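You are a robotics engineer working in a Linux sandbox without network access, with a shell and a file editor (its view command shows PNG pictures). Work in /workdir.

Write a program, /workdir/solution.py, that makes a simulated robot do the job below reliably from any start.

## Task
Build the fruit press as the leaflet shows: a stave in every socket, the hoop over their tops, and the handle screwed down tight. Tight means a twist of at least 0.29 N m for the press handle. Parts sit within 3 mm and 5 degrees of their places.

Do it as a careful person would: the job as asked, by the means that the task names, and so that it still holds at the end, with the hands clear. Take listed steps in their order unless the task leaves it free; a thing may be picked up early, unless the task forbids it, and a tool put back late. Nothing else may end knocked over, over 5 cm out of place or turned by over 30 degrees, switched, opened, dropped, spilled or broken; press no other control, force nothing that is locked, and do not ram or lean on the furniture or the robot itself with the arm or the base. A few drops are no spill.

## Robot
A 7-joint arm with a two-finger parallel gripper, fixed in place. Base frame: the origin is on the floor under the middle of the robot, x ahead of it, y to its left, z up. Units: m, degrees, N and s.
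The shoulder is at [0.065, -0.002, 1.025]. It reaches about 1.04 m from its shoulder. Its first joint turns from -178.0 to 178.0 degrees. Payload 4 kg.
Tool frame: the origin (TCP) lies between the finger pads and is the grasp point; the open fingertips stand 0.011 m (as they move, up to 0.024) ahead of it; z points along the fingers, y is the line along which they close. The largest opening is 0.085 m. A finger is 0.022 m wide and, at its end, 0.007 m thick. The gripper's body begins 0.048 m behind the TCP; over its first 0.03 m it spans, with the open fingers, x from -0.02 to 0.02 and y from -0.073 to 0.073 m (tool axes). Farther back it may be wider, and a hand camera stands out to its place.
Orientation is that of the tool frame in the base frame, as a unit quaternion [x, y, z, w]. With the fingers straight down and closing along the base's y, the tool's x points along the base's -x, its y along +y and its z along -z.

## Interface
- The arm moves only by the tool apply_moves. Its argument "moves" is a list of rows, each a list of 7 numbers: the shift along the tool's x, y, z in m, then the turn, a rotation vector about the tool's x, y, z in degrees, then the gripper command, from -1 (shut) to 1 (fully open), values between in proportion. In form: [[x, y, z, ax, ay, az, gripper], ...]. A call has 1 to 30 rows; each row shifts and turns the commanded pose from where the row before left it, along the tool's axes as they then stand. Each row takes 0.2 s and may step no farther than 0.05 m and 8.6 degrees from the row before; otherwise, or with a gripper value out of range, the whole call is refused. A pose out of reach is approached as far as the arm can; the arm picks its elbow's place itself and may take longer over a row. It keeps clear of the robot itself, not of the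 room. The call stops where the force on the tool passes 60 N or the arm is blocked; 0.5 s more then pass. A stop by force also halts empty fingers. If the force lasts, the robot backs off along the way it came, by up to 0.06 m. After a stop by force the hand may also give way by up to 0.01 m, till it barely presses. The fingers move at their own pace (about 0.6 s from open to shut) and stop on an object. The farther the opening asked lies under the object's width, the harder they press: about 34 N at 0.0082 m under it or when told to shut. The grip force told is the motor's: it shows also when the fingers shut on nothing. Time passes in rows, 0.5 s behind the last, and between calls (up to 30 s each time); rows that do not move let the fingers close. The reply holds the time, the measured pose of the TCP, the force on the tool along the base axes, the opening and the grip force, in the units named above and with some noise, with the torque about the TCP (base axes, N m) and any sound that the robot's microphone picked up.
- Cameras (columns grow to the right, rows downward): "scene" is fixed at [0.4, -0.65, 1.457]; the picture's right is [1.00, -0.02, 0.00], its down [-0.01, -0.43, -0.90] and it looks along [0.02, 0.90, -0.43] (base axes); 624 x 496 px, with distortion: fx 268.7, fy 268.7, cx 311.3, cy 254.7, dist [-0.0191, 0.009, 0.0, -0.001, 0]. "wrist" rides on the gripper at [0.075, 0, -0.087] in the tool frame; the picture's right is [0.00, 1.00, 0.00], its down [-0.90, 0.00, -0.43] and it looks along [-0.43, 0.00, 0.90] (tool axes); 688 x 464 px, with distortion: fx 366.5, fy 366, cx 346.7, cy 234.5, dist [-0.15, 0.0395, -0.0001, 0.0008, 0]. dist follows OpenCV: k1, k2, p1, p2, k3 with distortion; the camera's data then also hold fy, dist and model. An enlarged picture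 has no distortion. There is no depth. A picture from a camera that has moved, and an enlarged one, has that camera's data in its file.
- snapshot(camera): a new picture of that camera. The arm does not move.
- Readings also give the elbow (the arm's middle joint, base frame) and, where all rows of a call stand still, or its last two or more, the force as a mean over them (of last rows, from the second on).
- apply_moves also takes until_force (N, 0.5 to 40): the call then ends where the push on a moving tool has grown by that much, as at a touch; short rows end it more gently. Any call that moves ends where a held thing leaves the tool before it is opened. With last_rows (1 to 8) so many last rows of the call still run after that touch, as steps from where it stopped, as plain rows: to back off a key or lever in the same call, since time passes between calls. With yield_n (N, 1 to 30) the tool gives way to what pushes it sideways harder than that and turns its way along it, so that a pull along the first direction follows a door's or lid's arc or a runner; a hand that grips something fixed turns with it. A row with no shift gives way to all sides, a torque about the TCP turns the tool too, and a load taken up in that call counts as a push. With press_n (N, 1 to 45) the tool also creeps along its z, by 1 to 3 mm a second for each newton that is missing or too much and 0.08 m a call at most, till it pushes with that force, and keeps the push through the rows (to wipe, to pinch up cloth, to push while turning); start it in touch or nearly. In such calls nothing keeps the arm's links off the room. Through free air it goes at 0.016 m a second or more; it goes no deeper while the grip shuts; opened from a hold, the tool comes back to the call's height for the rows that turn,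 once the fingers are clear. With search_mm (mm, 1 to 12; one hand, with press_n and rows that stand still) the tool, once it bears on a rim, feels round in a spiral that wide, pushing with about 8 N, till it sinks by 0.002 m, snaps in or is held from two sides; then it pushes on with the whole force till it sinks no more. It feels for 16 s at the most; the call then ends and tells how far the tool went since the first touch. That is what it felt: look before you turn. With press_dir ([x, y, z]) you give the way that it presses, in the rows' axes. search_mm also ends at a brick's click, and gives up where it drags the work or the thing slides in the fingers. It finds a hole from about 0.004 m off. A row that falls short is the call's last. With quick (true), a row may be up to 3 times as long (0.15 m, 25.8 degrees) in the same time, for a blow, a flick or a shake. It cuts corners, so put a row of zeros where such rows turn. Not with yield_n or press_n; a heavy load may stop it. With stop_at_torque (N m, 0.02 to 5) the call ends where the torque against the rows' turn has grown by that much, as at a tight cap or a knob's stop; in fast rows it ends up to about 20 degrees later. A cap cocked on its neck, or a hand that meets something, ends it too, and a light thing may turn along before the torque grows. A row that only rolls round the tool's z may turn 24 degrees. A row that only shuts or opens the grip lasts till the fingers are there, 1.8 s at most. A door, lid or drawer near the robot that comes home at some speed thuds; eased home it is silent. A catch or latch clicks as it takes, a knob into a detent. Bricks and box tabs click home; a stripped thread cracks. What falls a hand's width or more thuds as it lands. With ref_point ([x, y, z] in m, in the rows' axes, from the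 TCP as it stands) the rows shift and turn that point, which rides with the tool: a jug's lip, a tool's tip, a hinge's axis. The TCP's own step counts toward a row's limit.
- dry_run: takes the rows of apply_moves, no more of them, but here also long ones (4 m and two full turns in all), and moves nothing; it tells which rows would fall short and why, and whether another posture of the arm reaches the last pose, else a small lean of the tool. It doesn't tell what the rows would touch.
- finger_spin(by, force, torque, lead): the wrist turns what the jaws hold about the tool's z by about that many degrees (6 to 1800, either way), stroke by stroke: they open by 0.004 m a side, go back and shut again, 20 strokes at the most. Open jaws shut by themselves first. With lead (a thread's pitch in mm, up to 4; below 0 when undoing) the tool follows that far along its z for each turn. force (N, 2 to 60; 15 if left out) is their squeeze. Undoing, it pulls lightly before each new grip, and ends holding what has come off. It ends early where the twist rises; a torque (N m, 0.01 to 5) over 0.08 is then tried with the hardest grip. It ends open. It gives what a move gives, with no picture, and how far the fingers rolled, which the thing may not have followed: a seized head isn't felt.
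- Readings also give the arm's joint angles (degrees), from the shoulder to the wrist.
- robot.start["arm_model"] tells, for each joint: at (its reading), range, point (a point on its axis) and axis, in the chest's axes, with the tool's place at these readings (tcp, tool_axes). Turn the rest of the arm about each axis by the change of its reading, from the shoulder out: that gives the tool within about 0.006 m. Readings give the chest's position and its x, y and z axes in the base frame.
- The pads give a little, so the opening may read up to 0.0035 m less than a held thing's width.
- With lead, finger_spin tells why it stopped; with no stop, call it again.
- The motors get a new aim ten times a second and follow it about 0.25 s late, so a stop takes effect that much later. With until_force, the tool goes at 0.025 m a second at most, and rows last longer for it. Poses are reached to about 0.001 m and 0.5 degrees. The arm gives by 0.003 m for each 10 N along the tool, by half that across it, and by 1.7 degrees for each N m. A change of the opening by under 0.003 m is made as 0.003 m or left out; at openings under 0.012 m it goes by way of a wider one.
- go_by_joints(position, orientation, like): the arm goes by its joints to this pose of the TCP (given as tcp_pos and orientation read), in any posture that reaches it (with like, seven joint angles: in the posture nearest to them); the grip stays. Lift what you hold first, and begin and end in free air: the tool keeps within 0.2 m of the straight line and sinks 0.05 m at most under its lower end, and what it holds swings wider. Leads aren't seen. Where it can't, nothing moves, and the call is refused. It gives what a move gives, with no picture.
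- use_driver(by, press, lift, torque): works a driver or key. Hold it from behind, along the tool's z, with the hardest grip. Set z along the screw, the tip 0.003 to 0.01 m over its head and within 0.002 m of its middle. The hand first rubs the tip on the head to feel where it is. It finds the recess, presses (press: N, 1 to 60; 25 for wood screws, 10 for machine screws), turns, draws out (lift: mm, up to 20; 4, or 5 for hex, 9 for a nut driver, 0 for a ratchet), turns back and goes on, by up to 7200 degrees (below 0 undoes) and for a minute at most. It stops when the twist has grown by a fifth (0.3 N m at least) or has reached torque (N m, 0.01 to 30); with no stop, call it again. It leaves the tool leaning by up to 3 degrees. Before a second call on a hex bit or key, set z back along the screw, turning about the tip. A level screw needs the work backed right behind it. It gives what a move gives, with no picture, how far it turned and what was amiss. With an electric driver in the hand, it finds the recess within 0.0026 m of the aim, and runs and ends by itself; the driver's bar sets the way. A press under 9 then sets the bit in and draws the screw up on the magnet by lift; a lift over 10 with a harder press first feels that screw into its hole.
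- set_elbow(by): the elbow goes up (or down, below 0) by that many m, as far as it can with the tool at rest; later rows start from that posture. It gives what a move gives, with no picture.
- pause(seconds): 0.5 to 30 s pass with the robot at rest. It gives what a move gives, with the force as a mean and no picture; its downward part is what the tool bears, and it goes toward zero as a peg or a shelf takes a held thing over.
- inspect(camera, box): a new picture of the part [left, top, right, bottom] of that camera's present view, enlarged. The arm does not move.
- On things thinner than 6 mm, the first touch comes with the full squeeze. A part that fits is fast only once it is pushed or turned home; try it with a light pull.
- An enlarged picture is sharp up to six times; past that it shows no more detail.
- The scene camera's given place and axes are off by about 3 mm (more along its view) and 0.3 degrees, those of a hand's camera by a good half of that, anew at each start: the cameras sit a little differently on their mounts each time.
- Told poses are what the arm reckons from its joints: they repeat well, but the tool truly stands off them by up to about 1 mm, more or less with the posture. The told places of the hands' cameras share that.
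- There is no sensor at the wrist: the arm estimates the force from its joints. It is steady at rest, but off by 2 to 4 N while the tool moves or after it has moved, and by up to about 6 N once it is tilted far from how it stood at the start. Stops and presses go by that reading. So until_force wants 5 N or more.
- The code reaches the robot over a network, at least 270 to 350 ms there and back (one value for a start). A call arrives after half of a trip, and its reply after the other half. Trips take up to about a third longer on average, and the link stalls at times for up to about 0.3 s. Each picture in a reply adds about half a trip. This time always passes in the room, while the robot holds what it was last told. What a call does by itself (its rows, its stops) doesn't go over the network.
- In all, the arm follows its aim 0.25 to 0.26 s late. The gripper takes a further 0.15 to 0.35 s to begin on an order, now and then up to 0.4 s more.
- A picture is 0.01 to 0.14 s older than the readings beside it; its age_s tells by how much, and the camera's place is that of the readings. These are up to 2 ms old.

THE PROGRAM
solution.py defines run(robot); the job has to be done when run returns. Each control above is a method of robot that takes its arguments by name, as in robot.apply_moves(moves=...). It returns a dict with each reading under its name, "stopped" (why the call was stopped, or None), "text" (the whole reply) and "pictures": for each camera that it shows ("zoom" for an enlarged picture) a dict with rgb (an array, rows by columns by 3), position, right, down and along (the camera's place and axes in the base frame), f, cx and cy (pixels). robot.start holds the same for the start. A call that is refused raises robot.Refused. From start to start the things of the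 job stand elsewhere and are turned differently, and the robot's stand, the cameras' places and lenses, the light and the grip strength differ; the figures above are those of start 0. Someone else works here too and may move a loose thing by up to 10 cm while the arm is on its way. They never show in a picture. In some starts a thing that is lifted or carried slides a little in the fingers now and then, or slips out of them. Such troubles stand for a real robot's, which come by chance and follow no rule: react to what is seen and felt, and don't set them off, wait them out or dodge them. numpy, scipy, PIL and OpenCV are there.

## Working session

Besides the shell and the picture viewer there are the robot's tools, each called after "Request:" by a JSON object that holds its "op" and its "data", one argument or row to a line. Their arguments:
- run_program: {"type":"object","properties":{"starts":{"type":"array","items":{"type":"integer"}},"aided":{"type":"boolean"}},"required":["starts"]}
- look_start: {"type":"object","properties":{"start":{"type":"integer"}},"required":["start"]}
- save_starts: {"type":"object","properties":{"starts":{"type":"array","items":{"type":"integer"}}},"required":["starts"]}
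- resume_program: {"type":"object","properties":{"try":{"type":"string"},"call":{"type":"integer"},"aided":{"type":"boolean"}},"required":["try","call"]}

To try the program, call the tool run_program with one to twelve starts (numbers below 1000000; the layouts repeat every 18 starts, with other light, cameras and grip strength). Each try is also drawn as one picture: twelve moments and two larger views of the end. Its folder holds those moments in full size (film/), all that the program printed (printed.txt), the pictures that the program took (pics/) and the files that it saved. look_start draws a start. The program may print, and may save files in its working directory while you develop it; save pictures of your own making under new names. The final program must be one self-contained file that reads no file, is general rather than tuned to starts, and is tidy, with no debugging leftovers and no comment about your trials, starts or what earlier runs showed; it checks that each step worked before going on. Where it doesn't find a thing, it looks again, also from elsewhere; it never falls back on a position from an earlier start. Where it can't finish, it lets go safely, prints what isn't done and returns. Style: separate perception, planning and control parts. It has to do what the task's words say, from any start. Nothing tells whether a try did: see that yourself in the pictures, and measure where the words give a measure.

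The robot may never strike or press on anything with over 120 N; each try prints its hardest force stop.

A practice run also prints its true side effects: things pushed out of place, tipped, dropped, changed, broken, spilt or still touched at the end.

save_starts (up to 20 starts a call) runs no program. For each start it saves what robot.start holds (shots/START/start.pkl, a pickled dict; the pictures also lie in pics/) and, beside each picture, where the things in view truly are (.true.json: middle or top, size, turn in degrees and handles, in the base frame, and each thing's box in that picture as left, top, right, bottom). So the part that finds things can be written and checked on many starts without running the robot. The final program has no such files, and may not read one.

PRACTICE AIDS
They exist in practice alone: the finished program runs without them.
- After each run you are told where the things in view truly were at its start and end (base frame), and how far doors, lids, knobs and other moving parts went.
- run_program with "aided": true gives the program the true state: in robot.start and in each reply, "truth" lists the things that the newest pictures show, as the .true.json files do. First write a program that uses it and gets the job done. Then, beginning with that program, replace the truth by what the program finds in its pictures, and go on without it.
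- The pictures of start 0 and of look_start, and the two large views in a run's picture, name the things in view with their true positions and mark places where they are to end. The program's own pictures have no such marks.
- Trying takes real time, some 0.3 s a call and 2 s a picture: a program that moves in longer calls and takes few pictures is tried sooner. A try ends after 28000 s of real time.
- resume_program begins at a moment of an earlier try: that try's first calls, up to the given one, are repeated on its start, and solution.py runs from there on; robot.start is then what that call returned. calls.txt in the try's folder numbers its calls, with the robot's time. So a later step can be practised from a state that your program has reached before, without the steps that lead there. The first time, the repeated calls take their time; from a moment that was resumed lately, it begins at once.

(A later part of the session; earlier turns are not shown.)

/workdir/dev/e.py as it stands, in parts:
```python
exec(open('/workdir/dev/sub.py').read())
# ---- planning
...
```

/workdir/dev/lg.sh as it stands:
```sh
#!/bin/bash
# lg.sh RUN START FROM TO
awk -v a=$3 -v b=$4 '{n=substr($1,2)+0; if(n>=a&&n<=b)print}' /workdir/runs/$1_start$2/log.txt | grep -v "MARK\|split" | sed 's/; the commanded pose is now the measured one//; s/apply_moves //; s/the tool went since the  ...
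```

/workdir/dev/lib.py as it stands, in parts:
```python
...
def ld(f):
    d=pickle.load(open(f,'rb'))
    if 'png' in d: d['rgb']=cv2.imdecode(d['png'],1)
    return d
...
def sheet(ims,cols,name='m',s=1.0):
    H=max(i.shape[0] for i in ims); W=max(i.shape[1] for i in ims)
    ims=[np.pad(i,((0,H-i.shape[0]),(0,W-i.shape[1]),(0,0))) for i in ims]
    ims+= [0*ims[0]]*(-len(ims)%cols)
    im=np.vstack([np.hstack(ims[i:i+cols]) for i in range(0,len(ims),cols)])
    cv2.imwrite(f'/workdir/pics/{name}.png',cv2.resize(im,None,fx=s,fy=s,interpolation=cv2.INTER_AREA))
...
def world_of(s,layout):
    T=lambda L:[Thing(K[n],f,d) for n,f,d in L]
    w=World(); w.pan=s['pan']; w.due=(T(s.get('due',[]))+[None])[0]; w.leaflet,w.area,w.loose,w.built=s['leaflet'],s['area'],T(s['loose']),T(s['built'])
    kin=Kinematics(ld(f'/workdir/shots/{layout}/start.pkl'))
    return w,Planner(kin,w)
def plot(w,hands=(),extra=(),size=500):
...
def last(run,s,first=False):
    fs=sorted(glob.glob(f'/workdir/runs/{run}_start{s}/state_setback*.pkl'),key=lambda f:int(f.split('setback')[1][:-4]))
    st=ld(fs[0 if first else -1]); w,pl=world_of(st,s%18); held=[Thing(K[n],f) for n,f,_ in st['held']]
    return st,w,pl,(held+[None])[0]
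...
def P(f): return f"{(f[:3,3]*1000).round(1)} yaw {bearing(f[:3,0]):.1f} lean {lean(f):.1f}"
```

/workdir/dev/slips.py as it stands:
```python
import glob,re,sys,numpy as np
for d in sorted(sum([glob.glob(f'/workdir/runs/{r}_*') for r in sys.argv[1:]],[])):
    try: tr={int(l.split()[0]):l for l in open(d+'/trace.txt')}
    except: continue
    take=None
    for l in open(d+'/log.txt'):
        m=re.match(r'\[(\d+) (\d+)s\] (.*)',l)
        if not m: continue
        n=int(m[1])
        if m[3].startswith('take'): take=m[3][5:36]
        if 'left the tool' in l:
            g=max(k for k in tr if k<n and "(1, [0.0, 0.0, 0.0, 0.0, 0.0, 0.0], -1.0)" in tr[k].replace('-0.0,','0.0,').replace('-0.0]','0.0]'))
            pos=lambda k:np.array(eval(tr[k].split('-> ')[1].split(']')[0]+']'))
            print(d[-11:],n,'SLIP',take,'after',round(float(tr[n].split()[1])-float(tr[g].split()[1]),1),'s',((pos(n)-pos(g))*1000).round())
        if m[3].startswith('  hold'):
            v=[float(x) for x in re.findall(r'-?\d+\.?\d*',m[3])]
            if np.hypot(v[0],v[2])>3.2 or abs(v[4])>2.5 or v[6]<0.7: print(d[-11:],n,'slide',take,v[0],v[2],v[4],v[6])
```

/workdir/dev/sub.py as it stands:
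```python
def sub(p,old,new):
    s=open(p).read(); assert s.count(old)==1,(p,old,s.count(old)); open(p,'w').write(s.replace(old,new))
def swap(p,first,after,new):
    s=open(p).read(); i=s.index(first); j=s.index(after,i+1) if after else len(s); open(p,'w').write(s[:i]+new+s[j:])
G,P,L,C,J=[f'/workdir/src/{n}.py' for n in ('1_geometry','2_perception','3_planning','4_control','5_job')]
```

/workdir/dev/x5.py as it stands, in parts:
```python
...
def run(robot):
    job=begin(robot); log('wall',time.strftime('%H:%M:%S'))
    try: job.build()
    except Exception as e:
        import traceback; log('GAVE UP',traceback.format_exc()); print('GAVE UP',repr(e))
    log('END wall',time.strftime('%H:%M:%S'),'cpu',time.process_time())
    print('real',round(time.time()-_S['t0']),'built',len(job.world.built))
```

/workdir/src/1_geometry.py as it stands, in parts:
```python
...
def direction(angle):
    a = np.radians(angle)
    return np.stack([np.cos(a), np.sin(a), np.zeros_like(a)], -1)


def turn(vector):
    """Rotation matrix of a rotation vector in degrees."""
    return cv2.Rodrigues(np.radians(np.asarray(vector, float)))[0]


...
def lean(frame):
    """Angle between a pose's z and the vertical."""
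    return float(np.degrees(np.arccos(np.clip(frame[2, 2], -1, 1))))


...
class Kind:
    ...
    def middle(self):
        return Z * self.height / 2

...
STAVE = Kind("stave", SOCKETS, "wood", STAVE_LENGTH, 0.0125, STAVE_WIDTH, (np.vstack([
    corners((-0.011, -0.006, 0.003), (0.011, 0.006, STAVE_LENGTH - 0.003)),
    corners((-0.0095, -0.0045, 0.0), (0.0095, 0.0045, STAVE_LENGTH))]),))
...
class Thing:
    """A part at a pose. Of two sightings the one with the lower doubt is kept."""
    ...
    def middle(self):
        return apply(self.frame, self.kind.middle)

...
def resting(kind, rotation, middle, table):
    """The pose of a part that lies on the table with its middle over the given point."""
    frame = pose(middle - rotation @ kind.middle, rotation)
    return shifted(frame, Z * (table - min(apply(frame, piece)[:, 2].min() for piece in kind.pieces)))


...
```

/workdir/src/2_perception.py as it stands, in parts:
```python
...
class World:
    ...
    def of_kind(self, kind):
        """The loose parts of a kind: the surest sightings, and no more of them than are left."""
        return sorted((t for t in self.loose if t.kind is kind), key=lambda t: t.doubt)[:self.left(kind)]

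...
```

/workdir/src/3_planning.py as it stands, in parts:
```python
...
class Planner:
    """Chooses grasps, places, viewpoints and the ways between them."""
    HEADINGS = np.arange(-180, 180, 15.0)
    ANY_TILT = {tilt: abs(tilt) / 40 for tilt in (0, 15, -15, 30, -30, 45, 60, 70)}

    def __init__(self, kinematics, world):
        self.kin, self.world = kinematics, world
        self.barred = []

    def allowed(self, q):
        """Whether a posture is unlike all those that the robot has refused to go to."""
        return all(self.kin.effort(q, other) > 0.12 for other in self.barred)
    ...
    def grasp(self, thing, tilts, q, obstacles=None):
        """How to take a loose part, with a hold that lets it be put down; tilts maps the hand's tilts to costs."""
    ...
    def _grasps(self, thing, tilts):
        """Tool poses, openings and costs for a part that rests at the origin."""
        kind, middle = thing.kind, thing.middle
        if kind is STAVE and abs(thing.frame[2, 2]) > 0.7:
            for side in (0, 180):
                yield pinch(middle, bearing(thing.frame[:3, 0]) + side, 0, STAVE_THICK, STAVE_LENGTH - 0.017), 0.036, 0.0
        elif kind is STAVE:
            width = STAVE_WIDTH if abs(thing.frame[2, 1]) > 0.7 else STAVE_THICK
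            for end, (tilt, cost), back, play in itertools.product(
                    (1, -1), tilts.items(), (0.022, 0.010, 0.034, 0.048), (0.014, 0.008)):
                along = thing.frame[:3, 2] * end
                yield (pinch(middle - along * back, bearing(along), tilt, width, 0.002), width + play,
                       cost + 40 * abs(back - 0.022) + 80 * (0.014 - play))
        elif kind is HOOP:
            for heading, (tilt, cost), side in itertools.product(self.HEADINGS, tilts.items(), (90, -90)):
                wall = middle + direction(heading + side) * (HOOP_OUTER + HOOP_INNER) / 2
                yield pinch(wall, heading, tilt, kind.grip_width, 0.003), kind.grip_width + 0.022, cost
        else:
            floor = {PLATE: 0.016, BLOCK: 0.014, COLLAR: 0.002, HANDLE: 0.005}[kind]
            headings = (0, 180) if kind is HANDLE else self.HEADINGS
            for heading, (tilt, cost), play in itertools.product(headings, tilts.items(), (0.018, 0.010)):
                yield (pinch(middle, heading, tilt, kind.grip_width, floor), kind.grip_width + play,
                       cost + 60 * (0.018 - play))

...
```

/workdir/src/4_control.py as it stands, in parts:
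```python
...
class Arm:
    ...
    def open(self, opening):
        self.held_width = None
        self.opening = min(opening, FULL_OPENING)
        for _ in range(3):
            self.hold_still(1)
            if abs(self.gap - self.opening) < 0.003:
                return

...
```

Request:
{"op": "run_program", "data": {
  "starts": [1,2,3,5,6,7,10,11,13,15,17,16]
}}

```text
start 1: the program ran to its end; ended at 1367 s after 618 calls; force stops 0; side effects: none; picture: runs/023_start1/film.png
truly, at the start (base frame, m): fruit press pan middle [0.525, 0.324, 0.843], turned -47.0 degrees; pressing plate middle [0.704, 0.23, 0.755], turned -53.0 degrees; pressing block middle [0.623, 0.079, 0.758], turned 71.0 degrees; pressing block middle [0.602, 0.171, 0.758], turned 115.0 degrees; pressing block middle [0.763, -0.1, 0.758], turned 70.0 degrees; thrust collar middle [0.564, 0.026, 0.746], turned -23.0 degrees; oak stave middle [0.306, 0.345, 0.746], turned -45.0 degrees; oak stave middle [0.293, 0.407, 0.746], turned -31.0 degrees; oak stave middle [0.243, 0.449, 0.746], turned -54.0 degrees; oak stave middle [0.186, 0.475, 0.746], turned -48.0 degrees; oak stave middle [0.153, 0.511, 0.746], turned -45.0 degrees; oak stave middle [0.134, 0.66, 0.746], turned -40.0 degrees; oak stave middle [0.458, 0.501, 0.746], turned -61.0 degrees; oak stave middle [0.408, 0.539, 0.746], turned -38.0 degrees; oak stave middle [0.369, 0.571, 0.746], turned -44.0 degrees; oak stave middle [0.364, 0.647, 0.746], turned -40.0 degrees
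truly, at the end (base frame, m): fruit press pan middle [0.525, 0.324, 0.843], turned -47.0 degrees; pressing plate middle [0.534, 0.332, 0.795], turned -66.0 degrees; pressing block middle [0.534, 0.332, 0.828], turned 96.0 degrees; pressing block middle [0.535, 0.333, 0.864], turned 75.0 degrees; pressing block middle [0.534, 0.332, 0.9], turned 174.0 degrees; thrust collar middle [0.535, 0.332, 0.924], turned 11.0 degrees; oak stave middle [0.48, 0.366, 0.842], turned -122.0 degrees; oak stave middle [0.5, 0.278, 0.842], turned 148.0 degrees; oak stave middle [0.532, 0.269, 0.842], turned 178.0 degrees; oak stave middle [0.477, 0.302, 0.842], turned -62.0 degrees; oak stave middle [0.47, 0.335, 0.842], turned -92.0 degrees; oak stave middle [0.588, 0.298, 0.842], turned -122.0 degrees; oak stave middle [0.598, 0.33, 0.842], turned 88.0 degrees; oak stave middle [0.591, 0.362, 0.842], turned 118.0 degrees; oak stave middle [0.504, 0.389, 0.842], turned 28.0 degrees; oak stave middle [0.564, 0.275, 0.842], turned 28.0 degrees
real 1677 built 19

start 2: the program ran to its end; ended at 1564 s after 707 calls; force stops 0; side effects: none; picture: runs/023_start2/film.png
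truly, at the start (base frame, m): fruit press pan middle [0.581, 0.014, 0.843], turned -88.0 degrees; pressing plate middle [0.495, -0.181, 0.755], turned 37.0 degrees; pressing block middle [0.505, -0.378, 0.758], turned 158.0 degrees; pressing block middle [0.398, -0.355, 0.758], turned -87.0 degrees; pressing block middle [0.365, -0.242, 0.758], turned -136.0 degrees; thrust collar middle [0.467, -0.286, 0.746], turned -100.0 degrees; oak stave middle [0.424, 0.181, 0.746], turned -86.0 degrees; oak stave middle [0.439, 0.235, 0.746], turned -82.0 degrees; oak stave middle [0.404, 0.301, 0.746], turned -90.0 degrees; oak stave middle [0.448, 0.354, 0.746], turned -93.0 degrees; oak stave middle [0.435, 0.402, 0.746], turned -95.0 degrees; oak stave middle [0.523, 0.523, 0.746], turned -100.0 degrees; oak stave middle [0.612, 0.167, 0.746], turned -89.0 degrees; oak stave middle [0.582, 0.228, 0.746], turned -83.0 degrees; oak stave middle [0.582, 0.276, 0.746], turned -92.0 degrees; oak stave middle [0.653, 0.326, 0.746], turned -84.0 degrees
truly, at the end (base frame, m): fruit press pan middle [0.581, 0.014, 0.843], turned -88.0 degrees; pressing plate middle [0.593, 0.014, 0.795], turned 81.0 degrees; pressing block middle [0.593, 0.015, 0.864], turned -170.0 degrees; pressing block middle [0.593, 0.016, 0.9], turned -46.0 degrees; pressing block middle [0.592, 0.015, 0.828], turned -83.0 degrees; thrust collar middle [0.592, 0.014, 0.924], turned -69.0 degrees; oak stave middle [0.574, 0.076, 0.842], turned -163.0 degrees; oak stave middle [0.549, -0.032, 0.842], turned -43.0 degrees; oak stave middle [0.607, 0.077, 0.842], turned -13.0 degrees; oak stave middle [0.532, -0.005, 0.842], turned 107.0 degrees; oak stave middle [0.578, -0.048, 0.842], turned -13.0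 degrees; oak stave middle [0.546, 0.058, 0.842], turned 48.0 degrees; oak stave middle [0.53, 0.029, 0.842], turned 77.0 degrees; oak stave middle [0.612, -0.047, 0.842], turned 17.0 degrees; oak stave middle [0.655, 0.0, 0.842], turned 77.0 degrees; oak stave middle [0.639, -0.029, 0.842], turned 47.0 degrees
real 1838 built 19

start 3: the program ran to its end; ended at 1367 s after 650 calls; force stops 0; side effects: none; picture: runs/023_start3/film.png
truly, at the start (base frame, m): fruit press pan middle [0.631, 0.01, 0.843], turned -88.0 degrees; pressing plate middle [0.585, -0.183, 0.755], turned 95.0 degrees; pressing block middle [0.468, -0.395, 0.758], turned 59.0 degrees; pressing block middle [0.43, -0.149, 0.758], turned 144.0 degrees; pressing block middle [0.438, -0.234, 0.758], turned 143.0 degrees; thrust collar middle [0.435, -0.317, 0.746], turned 12.0 degrees; oak stave middle [0.49, 0.174, 0.746], turned -117.0 degrees; oak stave middle [0.475, 0.238, 0.746], turned -90.0 degrees; oak stave middle [0.493, 0.287, 0.746], turned -88.0 degrees; oak stave middle [0.483, 0.343, 0.746], turned -82.0 degrees; oak stave middle [0.478, 0.403, 0.746], turned -87.0 degrees; oak stave middle [0.464, 0.474, 0.746], turned -94.0 degrees; oak stave middle [0.687, 0.163, 0.746], turned -74.0 degrees; oak stave middle [0.639, 0.243, 0.746], turned -96.0 degrees; oak stave middle [0.64, 0.295, 0.746], turned -98.0 degrees; oak stave middle [0.638, 0.344, 0.746], turned -92.0 degrees
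truly, at the end (base frame, m): fruit press pan middle [0.631, 0.01, 0.843], turned -88.0 degrees; pressing plate middle [0.642, 0.01, 0.795], turned 112.0 degrees; pressing block middle [0.644, 0.011, 0.828], turned 120.0 degrees; pressing block middle [0.643, 0.011, 0.9], turned 154.0 degrees; pressing block middle [0.642, 0.011, 0.864], turned 155.0 degrees; thrust collar middle [0.643, 0.01, 0.924], turned 48.0 degrees; oak stave middle [0.661, -0.051, 0.842], turned -163.0 degrees; oak stave middle [0.706, -0.004, 0.842], turned 77.0 degrees; oak stave middle [0.582, -0.008, 0.842], turned 107.0 degrees; oak stave middle [0.581, 0.025, 0.842], turned 77.0 degrees; oak stave middle [0.596, 0.054, 0.842], turned 47.0 degrees; oak stave middle [0.624, 0.072, 0.842], turned -163.0 degrees; oak stave middle [0.69, -0.034, 0.842], turned 47.0 degrees; oak stave middle [0.628, -0.052, 0.842], turned -13.0 degrees; oak stave middle [0.599, -0.036, 0.842], turned -43.0 degrees; oak stave middle [0.705, 0.029, 0.842], turned -73.0 degrees
real 1527 built 19

start 5: the program ran to its end; ended at 1285 s after 608 calls; force stops 0; side effects: none; picture: runs/023_start5/film.png
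truly, at the start (base frame, m): fruit press pan middle [0.634, -0.198, 0.843], turned 90.0 degrees; pressing plate middle [0.729, -0.426, 0.755], turned -92.0 degrees; pressing block middle [0.544, -0.418, 0.758], turned -91.0 degrees; pressing block middle [0.522, -0.682, 0.758], turned -143.0 degrees; pressing block middle [0.6, -0.563, 0.758], turned 176.0 degrees; thrust collar middle [0.583, -0.502, 0.746], turned 94.0 degrees; oak stave middle [0.53, -0.062, 0.746], turned -98.0 degrees; oak stave middle [0.522, -0.001, 0.746], turned -89.0 degrees; oak stave middle [0.51, 0.041, 0.746], turned -89.0 degrees; oak stave middle [0.494, 0.091, 0.746], turned -83.0 degrees; oak stave middle [0.522, 0.153, 0.746], turned -94.0 degrees; oak stave middle [0.617, 0.267, 0.746], turned -114.0 degrees; oak stave middle [0.707, -0.068, 0.746], turned -86.0 degrees; oak stave middle [0.721, -0.023, 0.746], turned -93.0 degrees; oak stave middle [0.678, 0.045, 0.746], turned -83.0 degrees; oak stave middle [0.696, 0.09, 0.746], turned -89.0 degrees
truly, at the end (base frame, m): fruit press pan middle [0.634, -0.198, 0.843], turned 90.0 degrees; pressing plate middle [0.623, -0.198, 0.795], turned -47.0 degrees; pressing block middle [0.623, -0.198, 0.828], turned -61.0 degrees; pressing block middle [0.623, -0.198, 0.9], turned -37.0 degrees; pressing block middle [0.623, -0.198, 0.864], turned -139.0 degrees; thrust collar middle [0.623, -0.198, 0.924], turned 60.0 degrees; oak stave middle [0.606, -0.26, 0.842], turned 165.0 degrees; oak stave middle [0.685, -0.215, 0.842], turned 75.0 degrees; oak stave middle [0.684, -0.181, 0.842], turned 105.0 degrees; oak stave middle [0.577, -0.154, 0.842], turned 45.0 degrees; oak stave middle [0.639, -0.136, 0.842], turned -15.0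 degrees; oak stave middle [0.561, -0.183, 0.842], turned 75.0 degrees; oak stave middle [0.578, -0.244, 0.842], turned 135.0 degrees; oak stave middle [0.561, -0.215, 0.842], turned 105.0 degrees; oak stave middle [0.639, -0.26, 0.842], turned 15.0 degrees; oak stave middle [0.605, -0.136, 0.842], turned -165.0 degrees
real 1616 built 19

start 6: the program ran to its end; ended at 1428 s after 557 calls; force stops 0; side effects: none; picture: runs/023_start6/film.png
truly, at the start (base frame, m): fruit press pan middle [0.641, 0.139, 0.843], turned -92.0 degrees; pressing plate middle [0.688, -0.072, 0.755], turned -177.0 degrees; pressing block middle [0.558, -0.08, 0.758], turned 72.0 degrees; pressing block middle [0.436, 0.206, 0.758], turned -102.0 degrees; pressing block middle [0.501, -0.248, 0.758], turned 116.0 degrees; thrust collar middle [0.483, -0.158, 0.746], turned 56.0 degrees; oak stave middle [0.486, 0.275, 0.746], turned -82.0 degrees; oak stave middle [0.479, 0.343, 0.746], turned -84.0 degrees; oak stave middle [0.443, 0.397, 0.746], turned -91.0 degrees; oak stave middle [0.454, 0.444, 0.746], turned -86.0 degrees; oak stave middle [0.45, 0.503, 0.746], turned -87.0 degrees; oak stave middle [0.488, 0.563, 0.746], turned -100.0 degrees; oak stave middle [0.678, 0.293, 0.746], turned -94.0 degrees; oak stave middle [0.697, 0.343, 0.746], turned -84.0 degrees; oak stave middle [0.64, 0.391, 0.746], turned -91.0 degrees; oak stave middle [0.611, 0.438, 0.746], turned -87.0 degrees
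truly, at the end (base frame, m): fruit press pan middle [0.641, 0.139, 0.843], turned -92.0 degrees; pressing plate middle [0.653, 0.139, 0.795], turned 174.0 degrees; pressing block middle [0.654, 0.139, 0.864], turned 46.0 degrees; pressing block middle [0.653, 0.139, 0.828], turned -135.0 degrees; pressing block middle [0.654, 0.138, 0.9], turned 171.0 degrees; thrust collar middle [0.483, -0.158, 0.746], turned 56.0 degrees; oak stave middle [0.716, 0.154, 0.842], turned 104.0 degrees; oak stave middle [0.672, 0.2, 0.842], turned 163.0 degrees; oak stave middle [0.591, 0.123, 0.842], turned -77.0 degrees; oak stave middle [0.592, 0.156, 0.842], turned 73.0 degrees; oak stave middle [0.607, 0.094, 0.842], turned -46.0 degrees; oak stave middle [0.7, 0.182, 0.842], turned -47.0 degrees; oak stave middle [0.635, 0.077, 0.842], turned -16.0 degrees; oak stave middle [0.715, 0.12, 0.842], turned 73.0 degrees; oak stave middle [0.714, 0.058, 0.746], turned -50.0 degrees; oak stave middle [0.697, 0.092, 0.842], turned 43.0 degrees
GAVE UP Setback('no stave can be taken')
real 1461 built 15

start 7: the program ran to its end; ended at 1249 s after 543 calls; force stops 0; side effects: none; picture: runs/023_start7/film.png
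truly, at the start (base frame, m): fruit press pan middle [0.637, -0.049, 0.843], turned -89.0 degrees; pressing plate middle [0.603, -0.302, 0.755], turned -52.0 degrees; pressing block middle [0.436, -0.431, 0.758], turned -41.0 degrees; pressing block middle [0.444, -0.348, 0.758], turned -69.0 degrees; pressing block middle [0.407, -0.151, 0.758], turned 110.0 degrees; thrust collar middle [0.555, -0.194, 0.746], turned 170.0 degrees; oak stave middle [0.47, 0.092, 0.746], turned -98.0 degrees; oak stave middle [0.464, 0.146, 0.746], turned -87.0 degrees; oak stave middle [0.466, 0.191, 0.746], turned -87.0 degrees; oak stave middle [0.453, 0.234, 0.746], turned -92.0 degrees; oak stave middle [0.467, 0.283, 0.746], turned -96.0 degrees; oak stave middle [0.495, 0.348, 0.746], turned -98.0 degrees; oak stave middle [0.678, 0.082, 0.746], turned -91.0 degrees; oak stave middle [0.679, 0.132, 0.746], turned -92.0 degrees; oak stave middle [0.632, 0.191, 0.746], turned -101.0 degrees; oak stave middle [0.614, 0.247, 0.746], turned -94.0 degrees
truly, at the end (base frame, m): fruit press pan middle [0.637, -0.049, 0.843], turned -89.0 degrees; pressing plate middle [0.649, -0.05, 0.795], turned -20.0 degrees; pressing block middle [0.649, -0.05, 0.9], turned -10.0 degrees; pressing block middle [0.649, -0.048, 0.828], turned -13.0 degrees; pressing block middle [0.649, -0.048, 0.864], turned -169.0 degrees; thrust collar middle [0.555, -0.194, 0.746], turned 170.0 degrees; oak stave middle [0.604, -0.095, 0.842], turned 136.0 degrees; oak stave middle [0.603, -0.004, 0.842], turned -134.0 degrees; oak stave middle [0.587, -0.033, 0.842], turned 76.0 degrees; oak stave middle [0.587, -0.066, 0.842], turned 106.0 degrees; oak stave middle [0.633, -0.111, 0.842], turned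 166.0 degrees; oak stave middle [0.665, 0.013, 0.842], turned -15.0 degrees; oak stave middle [0.678, 0.082, 0.746], turned -91.0 degrees; oak stave middle [0.711, -0.032, 0.842], turned -74.0 degrees; oak stave middle [0.666, -0.111, 0.842], turned 16.0 degrees; oak stave middle [0.695, -0.094, 0.842], turned -134.0 degrees
GAVE UP Setback('no stave can be taken')
real 1241 built 15

start 10: the program ran to its end; ended at 1673 s after 723 calls; force stops 0; side effects: none; picture: runs/023_start10/film.png
truly, at the start (base frame, m): fruit press pan middle [0.571, 0.038, 0.843], turned -96.0 degrees; pressing plate middle [0.628, -0.175, 0.755], turned 155.0 degrees; pressing block middle [0.503, -0.131, 0.758], turned -84.0 degrees; pressing block middle [0.428, -0.333, 0.758], turned 148.0 degrees; pressing block middle [0.373, -0.166, 0.758], turned -86.0 degrees; thrust collar middle [0.385, -0.077, 0.746], turned 40.0 degrees; oak stave middle [0.414, 0.184, 0.746], turned -96.0 degrees; oak stave middle [0.438, 0.237, 0.746], turned -90.0 degrees; oak stave middle [0.398, 0.286, 0.746], turned -91.0 degrees; oak stave middle [0.448, 0.341, 0.746], turned -78.0 degrees; oak stave middle [0.423, 0.397, 0.746], turned -87.0 degrees; oak stave middle [0.542, 0.521, 0.746], turned -76.0 degrees; oak stave middle [0.592, 0.195, 0.746], turned -89.0 degrees; oak stave middle [0.581, 0.252, 0.746], turned -90.0 degrees; oak stave middle [0.609, 0.294, 0.746], turned -88.0 degrees; oak stave middle [0.602, 0.34, 0.746], turned -88.0 degrees
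truly, at the end (base frame, m): fruit press pan middle [0.571, 0.038, 0.843], turned -96.0 degrees; pressing plate middle [0.582, 0.038, 0.795], turned 78.0 degrees; pressing block middle [0.583, 0.038, 0.828], turned -90.0 degrees; pressing block middle [0.583, 0.038, 0.864], turned 128.0 degrees; pressing block middle [0.583, 0.038, 0.9], turned -80.0 degrees; thrust collar middle [0.583, 0.037, 0.924], turned 57.0 degrees; oak stave middle [0.623, -0.013, 0.842], turned -141.0 degrees; oak stave middle [0.642, 0.015, 0.842], turned 69.0 degrees; oak stave middle [0.605, 0.097, 0.842], turned -21.0 degrees; oak stave middle [0.559, -0.023, 0.842], turned -21.0 degrees; oak stave middle [0.533, -0.003, 0.842], turned -51.0 degrees; oak stave middle [0.519, 0.026, 0.842], turned 99.0 degrees; oak stave middle [0.592, -0.026, 0.842], turned 9.0 degrees; oak stave middle [0.523, 0.06, 0.842], turned 69.0 degrees; oak stave middle [0.543, 0.086, 0.842], turned 39.0 degrees; oak stave middle [0.572, 0.1, 0.842], turned -171.0 degrees
real 1975 built 19

start 11: the program ran to its end; ended at 1467 s after 660 calls; force stops 0; side effects: none; picture: runs/023_start11/film.png
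truly, at the start (base frame, m): fruit press pan middle [0.418, 0.487, 0.843], turned -46.0 degrees; pressing plate middle [0.562, 0.333, 0.755], turned -168.0 degrees; pressing block middle [0.445, 0.259, 0.758], turned -87.0 degrees; pressing block middle [0.345, 0.33, 0.758], turned 151.0 degrees; pressing block middle [0.669, 0.033, 0.758], turned -90.0 degrees; thrust collar middle [0.508, 0.222, 0.746], turned 41.0 degrees; oak stave middle [0.215, 0.487, 0.746], turned -53.0 degrees; oak stave middle [0.175, 0.514, 0.746], turned -45.0 degrees; oak stave middle [0.127, 0.536, 0.746], turned -35.0 degrees; oak stave middle [0.101, 0.599, 0.746], turned -49.0 degrees; oak stave middle [0.045, 0.618, 0.746], turned -43.0 degrees; oak stave middle [0.0, 0.686, 0.746], turned -82.0 degrees; oak stave middle [0.36, 0.632, 0.746], turned -47.0 degrees; oak stave middle [0.332, 0.668, 0.746], turned -41.0 degrees; oak stave middle [0.283, 0.688, 0.746], turned -46.0 degrees; oak stave middle [0.226, 0.711, 0.746], turned -42.0 degrees
truly, at the end (base frame, m): fruit press pan middle [0.418, 0.487, 0.843], turned -46.0 degrees; pressing plate middle [0.428, 0.496, 0.795], turned -154.0 degrees; pressing block middle [0.427, 0.495, 0.828], turned -99.0 degrees; pressing block middle [0.427, 0.496, 0.864], turned 108.0 degrees; pressing block middle [0.427, 0.495, 0.9], turned -26.0 degrees; thrust collar middle [0.427, 0.496, 0.924], turned 42.0 degrees; oak stave middle [0.482, 0.462, 0.842], turned -121.0 degrees; oak stave middle [0.458, 0.439, 0.842], turned 29.0 degrees; oak stave middle [0.363, 0.497, 0.842], turned -91.0 degrees; oak stave middle [0.426, 0.431, 0.842], turned -1.0 degrees; oak stave middle [0.372, 0.528, 0.842], turned -121.0 degrees; oak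 stave middle [0.396, 0.551, 0.842], turned -151.0 degrees; oak stave middle [0.491, 0.494, 0.842], turned 89.0 degrees; oak stave middle [0.428, 0.559, 0.842], turned 179.0 degrees; oak stave middle [0.371, 0.464, 0.842], turned 119.0 degrees; oak stave middle [0.394, 0.441, 0.842], turned 149.0 degrees
real 1704 built 19

start 13: the program ran to its end; ended at 1547 s after 684 calls; force stops 0; side effects: none; picture: runs/023_start13/film.png
truly, at the start (base frame, m): fruit press pan middle [0.663, -0.002, 0.843], turned -88.0 degrees; pressing plate middle [0.734, -0.199, 0.755], turned -76.0 degrees; pressing block middle [0.487, -0.256, 0.758], turned 106.0 degrees; pressing block middle [0.62, -0.471, 0.758], turned 137.0 degrees; pressing block middle [0.613, -0.239, 0.758], turned 127.0 degrees; thrust collar middle [0.521, -0.351, 0.746], turned -20.0 degrees; oak stave middle [0.513, 0.149, 0.746], turned -89.0 degrees; oak stave middle [0.522, 0.194, 0.746], turned -87.0 degrees; oak stave middle [0.499, 0.245, 0.746], turned -90.0 degrees; oak stave middle [0.525, 0.293, 0.746], turned -92.0 degrees; oak stave middle [0.492, 0.35, 0.746], turned -88.0 degrees; oak stave middle [0.531, 0.43, 0.746], turned -123.0 degrees; oak stave middle [0.677, 0.135, 0.746], turned -96.0 degrees; oak stave middle [0.668, 0.184, 0.746], turned -88.0 degrees; oak stave middle [0.664, 0.248, 0.746], turned -92.0 degrees; oak stave middle [0.812, 0.241, 0.746], turned -100.0 degrees
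truly, at the end (base frame, m): fruit press pan middle [0.663, -0.002, 0.843], turned -88.0 degrees; pressing plate middle [0.675, -0.002, 0.795], turned -51.0 degrees; pressing block middle [0.676, -0.001, 0.864], turned 77.0 degrees; pressing block middle [0.675, -0.001, 0.9], turned -162.0 degrees; pressing block middle [0.676, -0.001, 0.828], turned 174.0 degrees; thrust collar middle [0.676, -0.002, 0.924], turned 26.0 degrees; oak stave middle [0.614, -0.02, 0.842], turned 107.0 degrees; oak stave middle [0.631, -0.048, 0.842], turned 137.0 degrees; oak stave middle [0.69, 0.061, 0.842], turned -13.0 degrees; oak stave middle [0.613, 0.013, 0.842], turned 77.0 degrees; oak stave middle [0.736, 0.016, 0.842], turned -73.0 degrees; oak stave middle [0.657, 0.059, 0.842], turned -163.0 degrees; oak stave middle [0.628, 0.042, 0.842], turned -133.0 degrees; oak stave middle [0.722, -0.046, 0.842], turned 47.0 degrees; oak stave middle [0.693, -0.064, 0.842], turned -163.0 degrees; oak stave middle [0.738, -0.017, 0.842], turned 77.0 degrees
real 1886 built 19

start 15: the program ran to its end; ended at 1259 s after 586 calls; force stops 0; side effects: none; picture: runs/023_start15/film.png
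truly, at the start (base frame, m): fruit press pan middle [0.41, 0.413, 0.843], turned -44.0 degrees; pressing plate middle [0.657, 0.333, 0.755], turned 143.0 degrees; pressing block middle [0.44, 0.186, 0.758], turned 116.0 degrees; pressing block middle [0.578, 0.063, 0.758], turned -59.0 degrees; pressing block middle [0.678, 0.165, 0.758], turned 149.0 degrees; thrust collar middle [0.503, 0.154, 0.746], turned -78.0 degrees; oak stave middle [0.239, 0.436, 0.746], turned -48.0 degrees; oak stave middle [0.194, 0.469, 0.746], turned -38.0 degrees; oak stave middle [0.165, 0.506, 0.746], turned -43.0 degrees; oak stave middle [0.114, 0.532, 0.746], turned -47.0 degrees; oak stave middle [0.078, 0.551, 0.746], turned -45.0 degrees; oak stave middle [0.057, 0.701, 0.746], turned -44.0 degrees; oak stave middle [0.356, 0.554, 0.746], turned -42.0 degrees; oak stave middle [0.314, 0.59, 0.746], turned -40.0 degrees; oak stave middle [0.267, 0.613, 0.746], turned -46.0 degrees; oak stave middle [0.215, 0.635, 0.746], turned -40.0 degrees
truly, at the end (base frame, m): fruit press pan middle [0.41, 0.413, 0.843], turned -44.0 degrees; pressing plate middle [0.419, 0.422, 0.795], turned -173.0 degrees; pressing block middle [0.419, 0.422, 0.828], turned 101.0 degrees; pressing block middle [0.419, 0.421, 0.9], turned -14.0 degrees; pressing block middle [0.419, 0.421, 0.864], turned -166.0 degrees; thrust collar middle [0.419, 0.421, 0.924], turned -46.0 degrees; oak stave middle [0.386, 0.476, 0.842], turned -150.0 degrees; oak stave middle [0.451, 0.366, 0.842], turned 30.0 degrees; oak stave middle [0.387, 0.365, 0.842], turned 151.0 degrees; oak stave middle [0.364, 0.389, 0.842], turned 120.0 degrees; oak stave middle [0.355, 0.42, 0.842], turned -89.0 degrees; oak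 stave middle [0.363, 0.452, 0.842], turned -119.0 degrees; oak stave middle [0.475, 0.39, 0.842], turned -119.0 degrees; oak stave middle [0.483, 0.422, 0.842], turned -90.0 degrees; oak stave middle [0.45, 0.477, 0.842], turned 150.0 degrees; oak stave middle [0.418, 0.485, 0.842], turned -179.0 degrees
real 1495 built 19

start 17: the program ran to its end; ended at 1589 s after 714 calls; force stops 0; side effects: none; picture: runs/023_start17/film.png
truly, at the start (base frame, m): fruit press pan middle [0.612, -0.047, 0.843], turned -88.0 degrees; pressing plate middle [0.658, -0.269, 0.755], turned -65.0 degrees; pressing block middle [0.481, -0.218, 0.758], turned 79.0 degrees; pressing block middle [0.505, -0.319, 0.758], turned -71.0 degrees; pressing block middle [0.493, -0.429, 0.758], turned 66.0 degrees; thrust collar middle [0.408, -0.403, 0.746], turned -115.0 degrees; oak stave middle [0.499, 0.108, 0.746], turned -104.0 degrees; oak stave middle [0.464, 0.176, 0.746], turned -94.0 degrees; oak stave middle [0.46, 0.24, 0.746], turned -79.0 degrees; oak stave middle [0.477, 0.295, 0.746], turned -89.0 degrees; oak stave middle [0.451, 0.353, 0.746], turned -93.0 degrees; oak stave middle [0.469, 0.429, 0.746], turned -74.0 degrees; oak stave middle [0.659, 0.105, 0.746], turned -76.0 degrees; oak stave middle [0.644, 0.183, 0.746], turned -88.0 degrees; oak stave middle [0.651, 0.232, 0.746], turned -93.0 degrees; oak stave middle [0.63, 0.278, 0.746], turned -94.0 degrees
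truly, at the end (base frame, m): fruit press pan middle [0.612, -0.047, 0.843], turned -88.0 degrees; pressing plate middle [0.625, -0.046, 0.795], turned -33.0 degrees; pressing block middle [0.624, -0.046, 0.828], turned 88.0 degrees; pressing block middle [0.624, -0.046, 0.864], turned -32.0 degrees; pressing block middle [0.624, -0.045, 0.9], turned 123.0 degrees; thrust collar middle [0.624, -0.045, 0.924], turned -57.0 degrees; oak stave middle [0.578, -0.003, 0.842], turned -133.0 degrees; oak stave middle [0.687, -0.061, 0.842], turned 77.0 degrees; oak stave middle [0.61, -0.108, 0.842], turned -13.0 degrees; oak stave middle [0.639, 0.016, 0.842], turned 167.0 degrees; oak stave middle [0.562, -0.031, 0.842], turned 77.0 degrees; oak stave middle [0.606, 0.015, 0.842], turned 17.0 degrees; oak stave middle [0.642, -0.108, 0.842], turned 17.0 degrees; oak stave middle [0.581, -0.093, 0.842], turned 137.0 degrees; oak stave middle [0.563, -0.064, 0.842], turned 107.0 degrees; oak stave middle [0.671, -0.091, 0.842], turned 47.0 degrees
real 1923 built 19

start 16: the program ran to its end; ended at 1283 s after 607 calls; force stops 0; side effects: none; picture: runs/023_start16/film.png
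truly, at the start (base frame, m): fruit press pan middle [0.644, 0.019, 0.843], turned -87.0 degrees; pressing plate middle [0.682, -0.202, 0.755], turned 99.0 degrees; pressing block middle [0.472, 0.112, 0.758], turned 35.0 degrees; pressing block middle [0.494, -0.415, 0.758], turned -80.0 degrees; pressing block middle [0.555, -0.325, 0.758], turned 131.0 degrees; thrust collar middle [0.538, -0.211, 0.746], turned 110.0 degrees; oak stave middle [0.535, 0.185, 0.746], turned -89.0 degrees; oak stave middle [0.534, 0.242, 0.746], turned -94.0 degrees; oak stave middle [0.507, 0.303, 0.746], turned -88.0 degrees; oak stave middle [0.528, 0.35, 0.746], turned -85.0 degrees; oak stave middle [0.494, 0.4, 0.746], turned -90.0 degrees; oak stave middle [0.508, 0.459, 0.746], turned -106.0 degrees; oak stave middle [0.709, 0.16, 0.746], turned -82.0 degrees; oak stave middle [0.687, 0.238, 0.746], turned -91.0 degrees; oak stave middle [0.713, 0.296, 0.746], turned -88.0 degrees; oak stave middle [0.719, 0.345, 0.746], turned -91.0 degrees
truly, at the end (base frame, m): fruit press pan middle [0.644, 0.019, 0.843], turned -87.0 degrees; pressing plate middle [0.655, 0.02, 0.795], turned 114.0 degrees; pressing block middle [0.656, 0.019, 0.828], turned -7.0 degrees; pressing block middle [0.656, 0.02, 0.9], turned -20.0 degrees; pressing block middle [0.655, 0.02, 0.864], turned 166.0 degrees; thrust collar middle [0.655, 0.02, 0.924], turned 135.0 degrees; oak stave middle [0.717, 0.039, 0.842], turned 108.0 degrees; oak stave middle [0.675, -0.042, 0.842], turned -162.0 degrees; oak stave middle [0.593, 0.033, 0.842], turned -102.0 degrees; oak stave middle [0.608, 0.062, 0.842], turned -132.0 degrees; oak stave middle [0.595, 0.0, 0.842], turned 108.0 degrees; oak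 stave middle [0.612, -0.028, 0.842], turned -42.0 degrees; oak stave middle [0.636, 0.08, 0.842], turned 18.0 degrees; oak stave middle [0.703, -0.023, 0.842], turned 48.0 degrees; oak stave middle [0.718, 0.006, 0.842], turned 78.0 degrees; oak stave middle [0.669, 0.082, 0.842], turned -12.0 degrees
real 1587 built 19
```

```bash
cd /workdir; for d in $(ls -dv runs/023_*); do echo "== $d examines $(grep -c examine $d/log.txt) $(grep END $d/log.txt | sed 's/END wall//' | cut -c1-36)"; grep -E "SETBACK|push|aside" $d/log.txt | cut -c1-100 | uniq -f2 -c | sed 's/^ *//;s/SETBACK //' ; done; dev/lg.sh 023 7 455 500 130 | grep -v "seat\| pan \|hold" | head -30
```

```text
== runs/023_start1 examines 1 [612 1366s]  20:36:30 cpu 49.3277396
1 [94 228s] the fingers did not get a good hold of the block
== runs/023_start2 examines 5 [695 1564s]  20:39:01 cpu 66.9770341
1 [81 187s] the part slipped out of the fingers
1 [159 388s] the stave does not lie as it did
3 [339 773s] the part slipped out of the fingers
== runs/023_start3 examines 3 [644 1367s]  20:33:40 cpu 68.3605079
3 [63 130s] the part slipped out of the fingers
== runs/023_start5 examines 0 [607 1285s]  20:35:30 cpu 54.2438016
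== runs/023_start6 examines 9 [553 1427s]  20:32:43 cpu 197.976265
1 [156 360s] the part slipped out of the fingers
1 [448 1008s] push stave [683. 589. 746.] [ -47. -100.  -60.] tilt 40
8 [492 1128s] no stave can be taken
== runs/023_start7 examines 9 [537 1248s]  20:29:15 cpu 88.5964731
2 [147 336s] the part slipped out of the fingers
8 [481 1032s] no stave can be taken
== runs/023_start10 examines 6 [714 1673s]  20:41:30 cpu 75.2696302
6 [156 370s] the part slipped out of the fingers
== runs/023_start11 examines 5 [659 1467s]  20:36:46 cpu 80.2294714
2 [39 75s] the part slipped out of the fingers
1 [80 187s] the plate does not lie as it did
1 [173 400s] the fingers did not get a good hold of the stave
1 [553 1221s] the part slipped out of the fingers
== runs/023_start13 examines 4 [679 1547s]  20:39:39 cpu 67.2778391
1 [108 258s] the fingers did not get a good hold of the stave
1 [342 765s] the part slipped out of the fingers
1 [381 872s] the stave does not lie as it did
1 [549 1242s] the part slipped out of the fingers
== runs/023_start15 examines 0 [584 1258s]  20:33:08 cpu 61.4392726
== runs/023_start16 examines 0 [602 1283s]  20:34:40 cpu 52.9860928
== runs/023_start17 examines 5 [704 1589s]  20:40:26 cpu 73.0693994
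1 [104 226s] the stave does not lie as it did
2 [148 343s] the part slipped out of the fingers
1 [255 608s] the stave does not lie as it did
1 [429 978s] the part slipped out of the fingers
[461 996s] put [473.8 143.9 740.6] yaw -15.0 lean 0.0 q [-24.  50.   0. 122. -77.  67.  -9.] cost 1.3
[463 999s]   down [-0.6 -0.5 -1.3] yaw 0.1 lean 0.2 [-0.6  0.8 -2. ]
[465 1002s] take stave [474. 144. 803.] tilt 0 q [ 19.  25.   0.  99.   0.  57. -34.] cost 0.7
[469 1009s]   seen [-1.41 -3.49  0.  ] -0.1 1.0 0.863194714341236
[475 1023s] bring stave q [ 1. 34.  0. 78. -0. 68. 44.] cost 1.4
[476 1023s]   wood 58598 0.92
[478 1029s]   down [ 0.6  0.1 -1.8] yaw -0.1 lean 0.1 [0.7 0.6 3.9]
[481 1032s]   confirm 0.84
[481 1032s] SETBACK no stave can be taken
[481 1032s] examine [679.  81. 771.] []
[489 1062s]   missing []
[489 1062s] loose [('hoop', [0.766, -0.5]), ('collar', [0.557, -0.194]), ('stave', [0.68, 0.081]), ('handle', [0.482, -0.102])]
[489 1062s] SETBACK no stave can be taken
[489 1062s] examine [680.  81. 771.] []
[497 1093s]   missing []
[497 1093s] loose [('hoop', [0.766, -0.5]), ('collar', [0.557, -0.194]), ('stave', [0.68, 0.081]), ('handle', [0.483, -0.102])]
[497 1093s] SETBACK no stave can be taken
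[497 1093s] examine [680.  81. 771.] []
```

```bash
cd /workdir && python3 dev/slips.py 023 | grep SLIP | cut -c1-120; dev/lg.sh 023 6 440 500 150 | grep -v "seat" | head -60; cat > dev/t.py <<'EOF'
exec(open('/workdir/dev/lib.py').read())
ims=[]
for s in (6,7):
    st,w,pl,held=last('023',s); ims.append(plot(w,size=600)[100:450]); print([(t.kind.name,P(t.frame)) for t in w.loose if t.kind is STAVE])
sheet(ims,2)
EOF
python3 dev/t.py
```

```text
023_start10 189 SLIP stave [ 516. -166.  803.] tilt  after 4.9 s [53. 42. 81.]
023_start10 235 SLIP stave [456. 194. 803.] tilt 0 q after 1.6 s [ 0.  0. 40.]
023_start10 341 SLIP stave [426. 224. 803.] tilt 0 q after 1.7 s [ 0.  0. 40.]
023_start10 391 SLIP stave [448. 343. 746.] tilt 35  after 7.2 s [ 28. -11. 178.]
023_start10 591 SLIP hoop [ 597. -390.  750.] tilt 3 after 1.5 s [-0.  0. 40.]
023_start11 39 SLIP plate [562. 332. 755.] tilt 56  after 3.6 s [-41.  37.  76.]
023_start11 553 SLIP collar [510. 222. 746.] tilt 0  after 4.5 s [ -2. 112. 141.]
023_start13 342 SLIP stave [523. 194. 747.] tilt 35  after 10.1 s [ 29.  40. 117.]
023_start13 549 SLIP hoop [ 817. -452.  751.] tilt 3 after 4.7 s [ 0. -0. 38.]
023_start17 148 SLIP stave [466. 175. 746.] tilt 30  after 1.7 s [ 1.  0. 40.]
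023_start17 228 SLIP stave [622. 422. 746.] tilt 30  after 9.5 s [ -85. -251.   90.]
/023_start2 81 SLIP block [ 505. -378.  758.] tilt  after 4.8 s [111. 121.  95.]
/023_start2 339 SLIP stave [438. 235. 746.] tilt 30  after 4.3 s [ 0.  4. 41.]
/023_start2 460 SLIP stave [610. 167. 746.] tilt 40  after 5.1 s [-25.  94.  67.]
/023_start2 585 SLIP collar [ 467. -287.  746.] tilt after 3.6 s [25. 27. 68.]
/023_start3 63 SLIP block [ 438. -234.  758.] tilt  after 3.6 s [-1. -0. 39.]
/023_start3 98 SLIP block [ 430. -149.  758.] tilt  after 3.9 s [ 0. -1. 39.]
/023_start3 317 SLIP stave [502. 239. 803.] tilt 0 q after 6.0 s [113. -85.  90.]
/023_start6 156 SLIP stave [591. -42. 803.] tilt 0 q after 4.4 s [64. 50. 95.]
/023_start7 147 SLIP stave [680. 132. 747.] tilt 45  after 16.3 s [ -11. -376.  238.]
/023_start7 211 SLIP stave [714. 174. 803.] tilt 0 q after 3.7 s [  6. -23.  48.]
[442 998s] bring stave q [18. 35.  0. 76. -0. 69. 56.] cost 1.2
[443 998s]   hold [0.25 0.43 1.55] [0.12 0.48 0.07] 0.87
[443 998s]   pan [ 0.12  0.26 -0.  ] -0.1 0.75 80
[445 1004s]   down [-1.   0.  -1.7] yaw 0.0 lean 0.1 [1.8 0.2 6. ]
[448 1008s]   confirm 0.82
[448 1008s] push stave [683. 589. 746.] [ -47. -100.  -60.] tilt 40
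[452 1032s]   seen [-0.24 -0.36  0.  ] -0.1 1.0 0.9620788638767186
[455 1044s] examine [636. 489. 770.] ['stave', 'collar']
[463 1070s]   missing ['collar']
[463 1070s] take stave [646. 509. 746.] tilt 40 q [ 58.  76.   0.  27.  41.  75. -94.] cost 0.6
[466 1076s]   seen [-0.   -1.02  0.  ] 0.3 0.98 0.9877395959247107
[472 1094s] put [621.  378.3 740.4] yaw 45.0 lean 0.0 q [56. 68.  0. 46. 49. 83. 65.] cost 1.4
[473 1094s]   hold [-1.56  0.74  0.66] [ 0.01  0.5  -0.14] 0.97
[474 1098s]   down [ 0.5  0.4 -1. ] yaw 0.1 lean 0.1 [ 0.2 -0.2  1.8]
[476 1101s] take stave [621. 378. 803.] tilt 0 q [34. 59.  0. 32.  0. 89. 11.] cost 0.5
[480 1107s]   seen [ 0.38 -0.09  0.  ] -0.5 1.0 0.8694986605434366
[486 1119s] bring stave q [21. 40.  0. 67.  0. 73. 23.] cost 1.4
[487 1119s]   hold [0.96 0.69 0.53] [0.19 0.13 0.12] 0.95
[487 1119s]   pan [ 0.45 -0.02 -0.  ] -0.18 0.69 63
[487 1119s]   wood 57201 0.93
[489 1125s]   down [ 0.8  0.4 -0.2] yaw -0.1 lean 0.2 [ 0.3 -0.2  6.9]
[492 1128s]   confirm 0.84
[492 1128s] SETBACK no stave can be taken
[492 1128s] examine [715.  58. 770.] ['collar']
[('stave', '[763.1  98.1 746.4] yaw 129.9 lean 90.0')]
[('stave', '[617.1  82.2 746.6] yaw -90.9 lean 90.0')]
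```

View /workdir/pics/m.png

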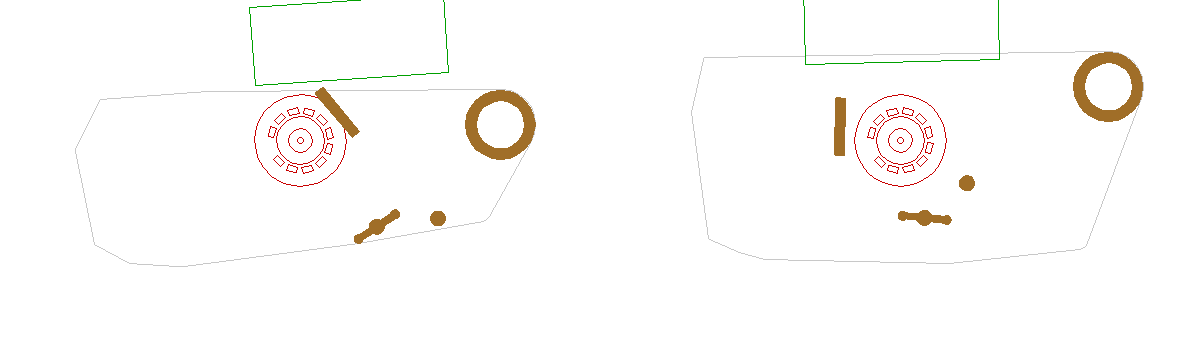

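```bash
cd /workdir && cat > dev/ed.py <<'EOF'
exec(open('/workdir/dev/sub.py').read())
sub(L,'(0.022, 0.010, 0.034, 0.048), (0.014, 0.008)):','self.BACKS, (0.014, 0.008)):')
sub(L,'    ANY_TILT =','    BACKS = (0.022, 0.010, 0.034, 0.048)\n    ANY_TILT =')
EOF
python3 dev/ed.py; cat > dev/t.py <<'EOF'
exec(open('/workdir/dev/lib.py').read())
T={35: 0.0, 30: 0.1, 40: 0.1, 25: 0.4, 45: 0.3, 52: 0.8}
for backs in ((0.022, 0.010, 0.034, 0.048),(0.022, 0.010, 0.034, 0.048,0.058),(0.022, 0.010, 0.034, 0.048,0.058,0.065)):
    Planner.BACKS=backs; out=[]
    for s in (6,7):
        st,w,pl,held=last('023',s); t=w.of_kind(STAVE)[0]
        g=pl.grasp(t,pl.ANY_TILT,st['q']); out.append(g and (round(g.cost,1),round(180-lean(g.tool))))
    for n in (4,5,6,8,10):
        st=ld(f'/workdir/runs/023_start7/state_{n:02d}.pkl'); w,pl=world_of(st,7); t=min(w.of_kind(STAVE),key=lambda t:np.linalg.norm(t.middle[:2]-[.68,.081]))
        g=pl.grasp(t,pl.ANY_TILT,st['q']); out.append(g and (round(g.cost,1),round(180-lean(g.tool))))
    st,w,pl,held=last('023',7); rng=np.random.default_rng(0); ok=[]
    while len(ok)<80:
        m=w.pan[:3,3]+direction(rng.uniform(0,360))*rng.uniform(0.09,0.17)
        t=Thing(STAVE,resting(STAVE,turn(Z*rng.uniform(0,180))@turn(X*90),m,w.table)); w.loose=[t]
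        ok.append(pl.grasp(t,pl.ANY_TILT,st['q']) is not None)
    print(out,np.mean(ok))
EOF
python3 dev/t.py; grep -n "check\|hunt\|stray" runs/023_*/log.txt | cut -d/ -f2- | sed 's/log.txt:[0-9]*://' | cut -c1-150 | awk 'NR<=45'
```

```text
[None, None, None, None, None, None, None] 0.65
[None, None, None, None, None, None, None] 0.6625
[None, None, None, None, None, None, None] 0.7
023_start10/[199 495s]   hunt stave 92 [3.01 2.99 2.97 2.95 2.89] [ 564. -132.  798.]
023_start10/[199 495s]   stray [ 565.2 -130.   865.2] yaw -28.8 lean 180.0 [39 53 59 42] [39 54 59 51]
023_start10/[245 611s]   hunt stave 97 [2.9  2.84 2.81 2.8  2.79] [459. 195. 802.]
023_start10/[245 611s]   stray [459.9 196.5 740.2] yaw 180.0 lean 0.0 [27 52 42 59] [27 53 48 59]
023_start11/[77 179s]   hunt plate 627 [2.12 1.95 1.92 1.85 1.81] [430. 464. 804.]
023_start11/[77 179s]   stray [430.8 492.  779.9] yaw -7.8 lean 17.7 [33 34 34 23] [38 38 38 39]
023_start11/[89 212s]   hunt plate 650 [2.12 2.09 2.03 2.01 1.98] [398. 493. 804.]
023_start11/[89 212s]   stray [427.1 496.5 740. ] yaw 37.2 lean 0.0 [0 0 1 1] [ 0 15 23 31]
023_start13/[352 800s]   check stave [493. 351. 747.] [-0.1  2.7  0. ] False [67 13 68 64] [84 37 85 78]
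023_start13/[352 800s]   hunt stave 239 [2.94 2.93 2.92 2.89 2.86] [527. 389. 753.]
023_start13/[352 800s]   stray [482.3 443.4 746.5] yaw -143.7 lean 83.2 [62 23 69 49] [63 23 71 53]
023_start2/[349 808s]   check stave [433. 402. 746.] [-0.7 -0.3  3. ] True [85 75 49 25] [85 76 50 33]
023_start3/[327 706s]   hunt stave 90 [2.38 2.37 2.37 2.34 2.33] [604. 164. 809.]
023_start3/[327 706s]   stray [605.8 164.9 740.2] yaw -164.4 lean 0.0 [39 43 28 54] [39 43 28 54]
023_start7/[221 507s]   hunt stave 91 [2.77 2.77 2.73 2.71 2.68] [715. 164. 799.]
023_start7/[221 507s]   stray [716.3 162.2 740.6] yaw -133.8 lean 0.0 [24 65 68 63] [27 65 68 63]
```

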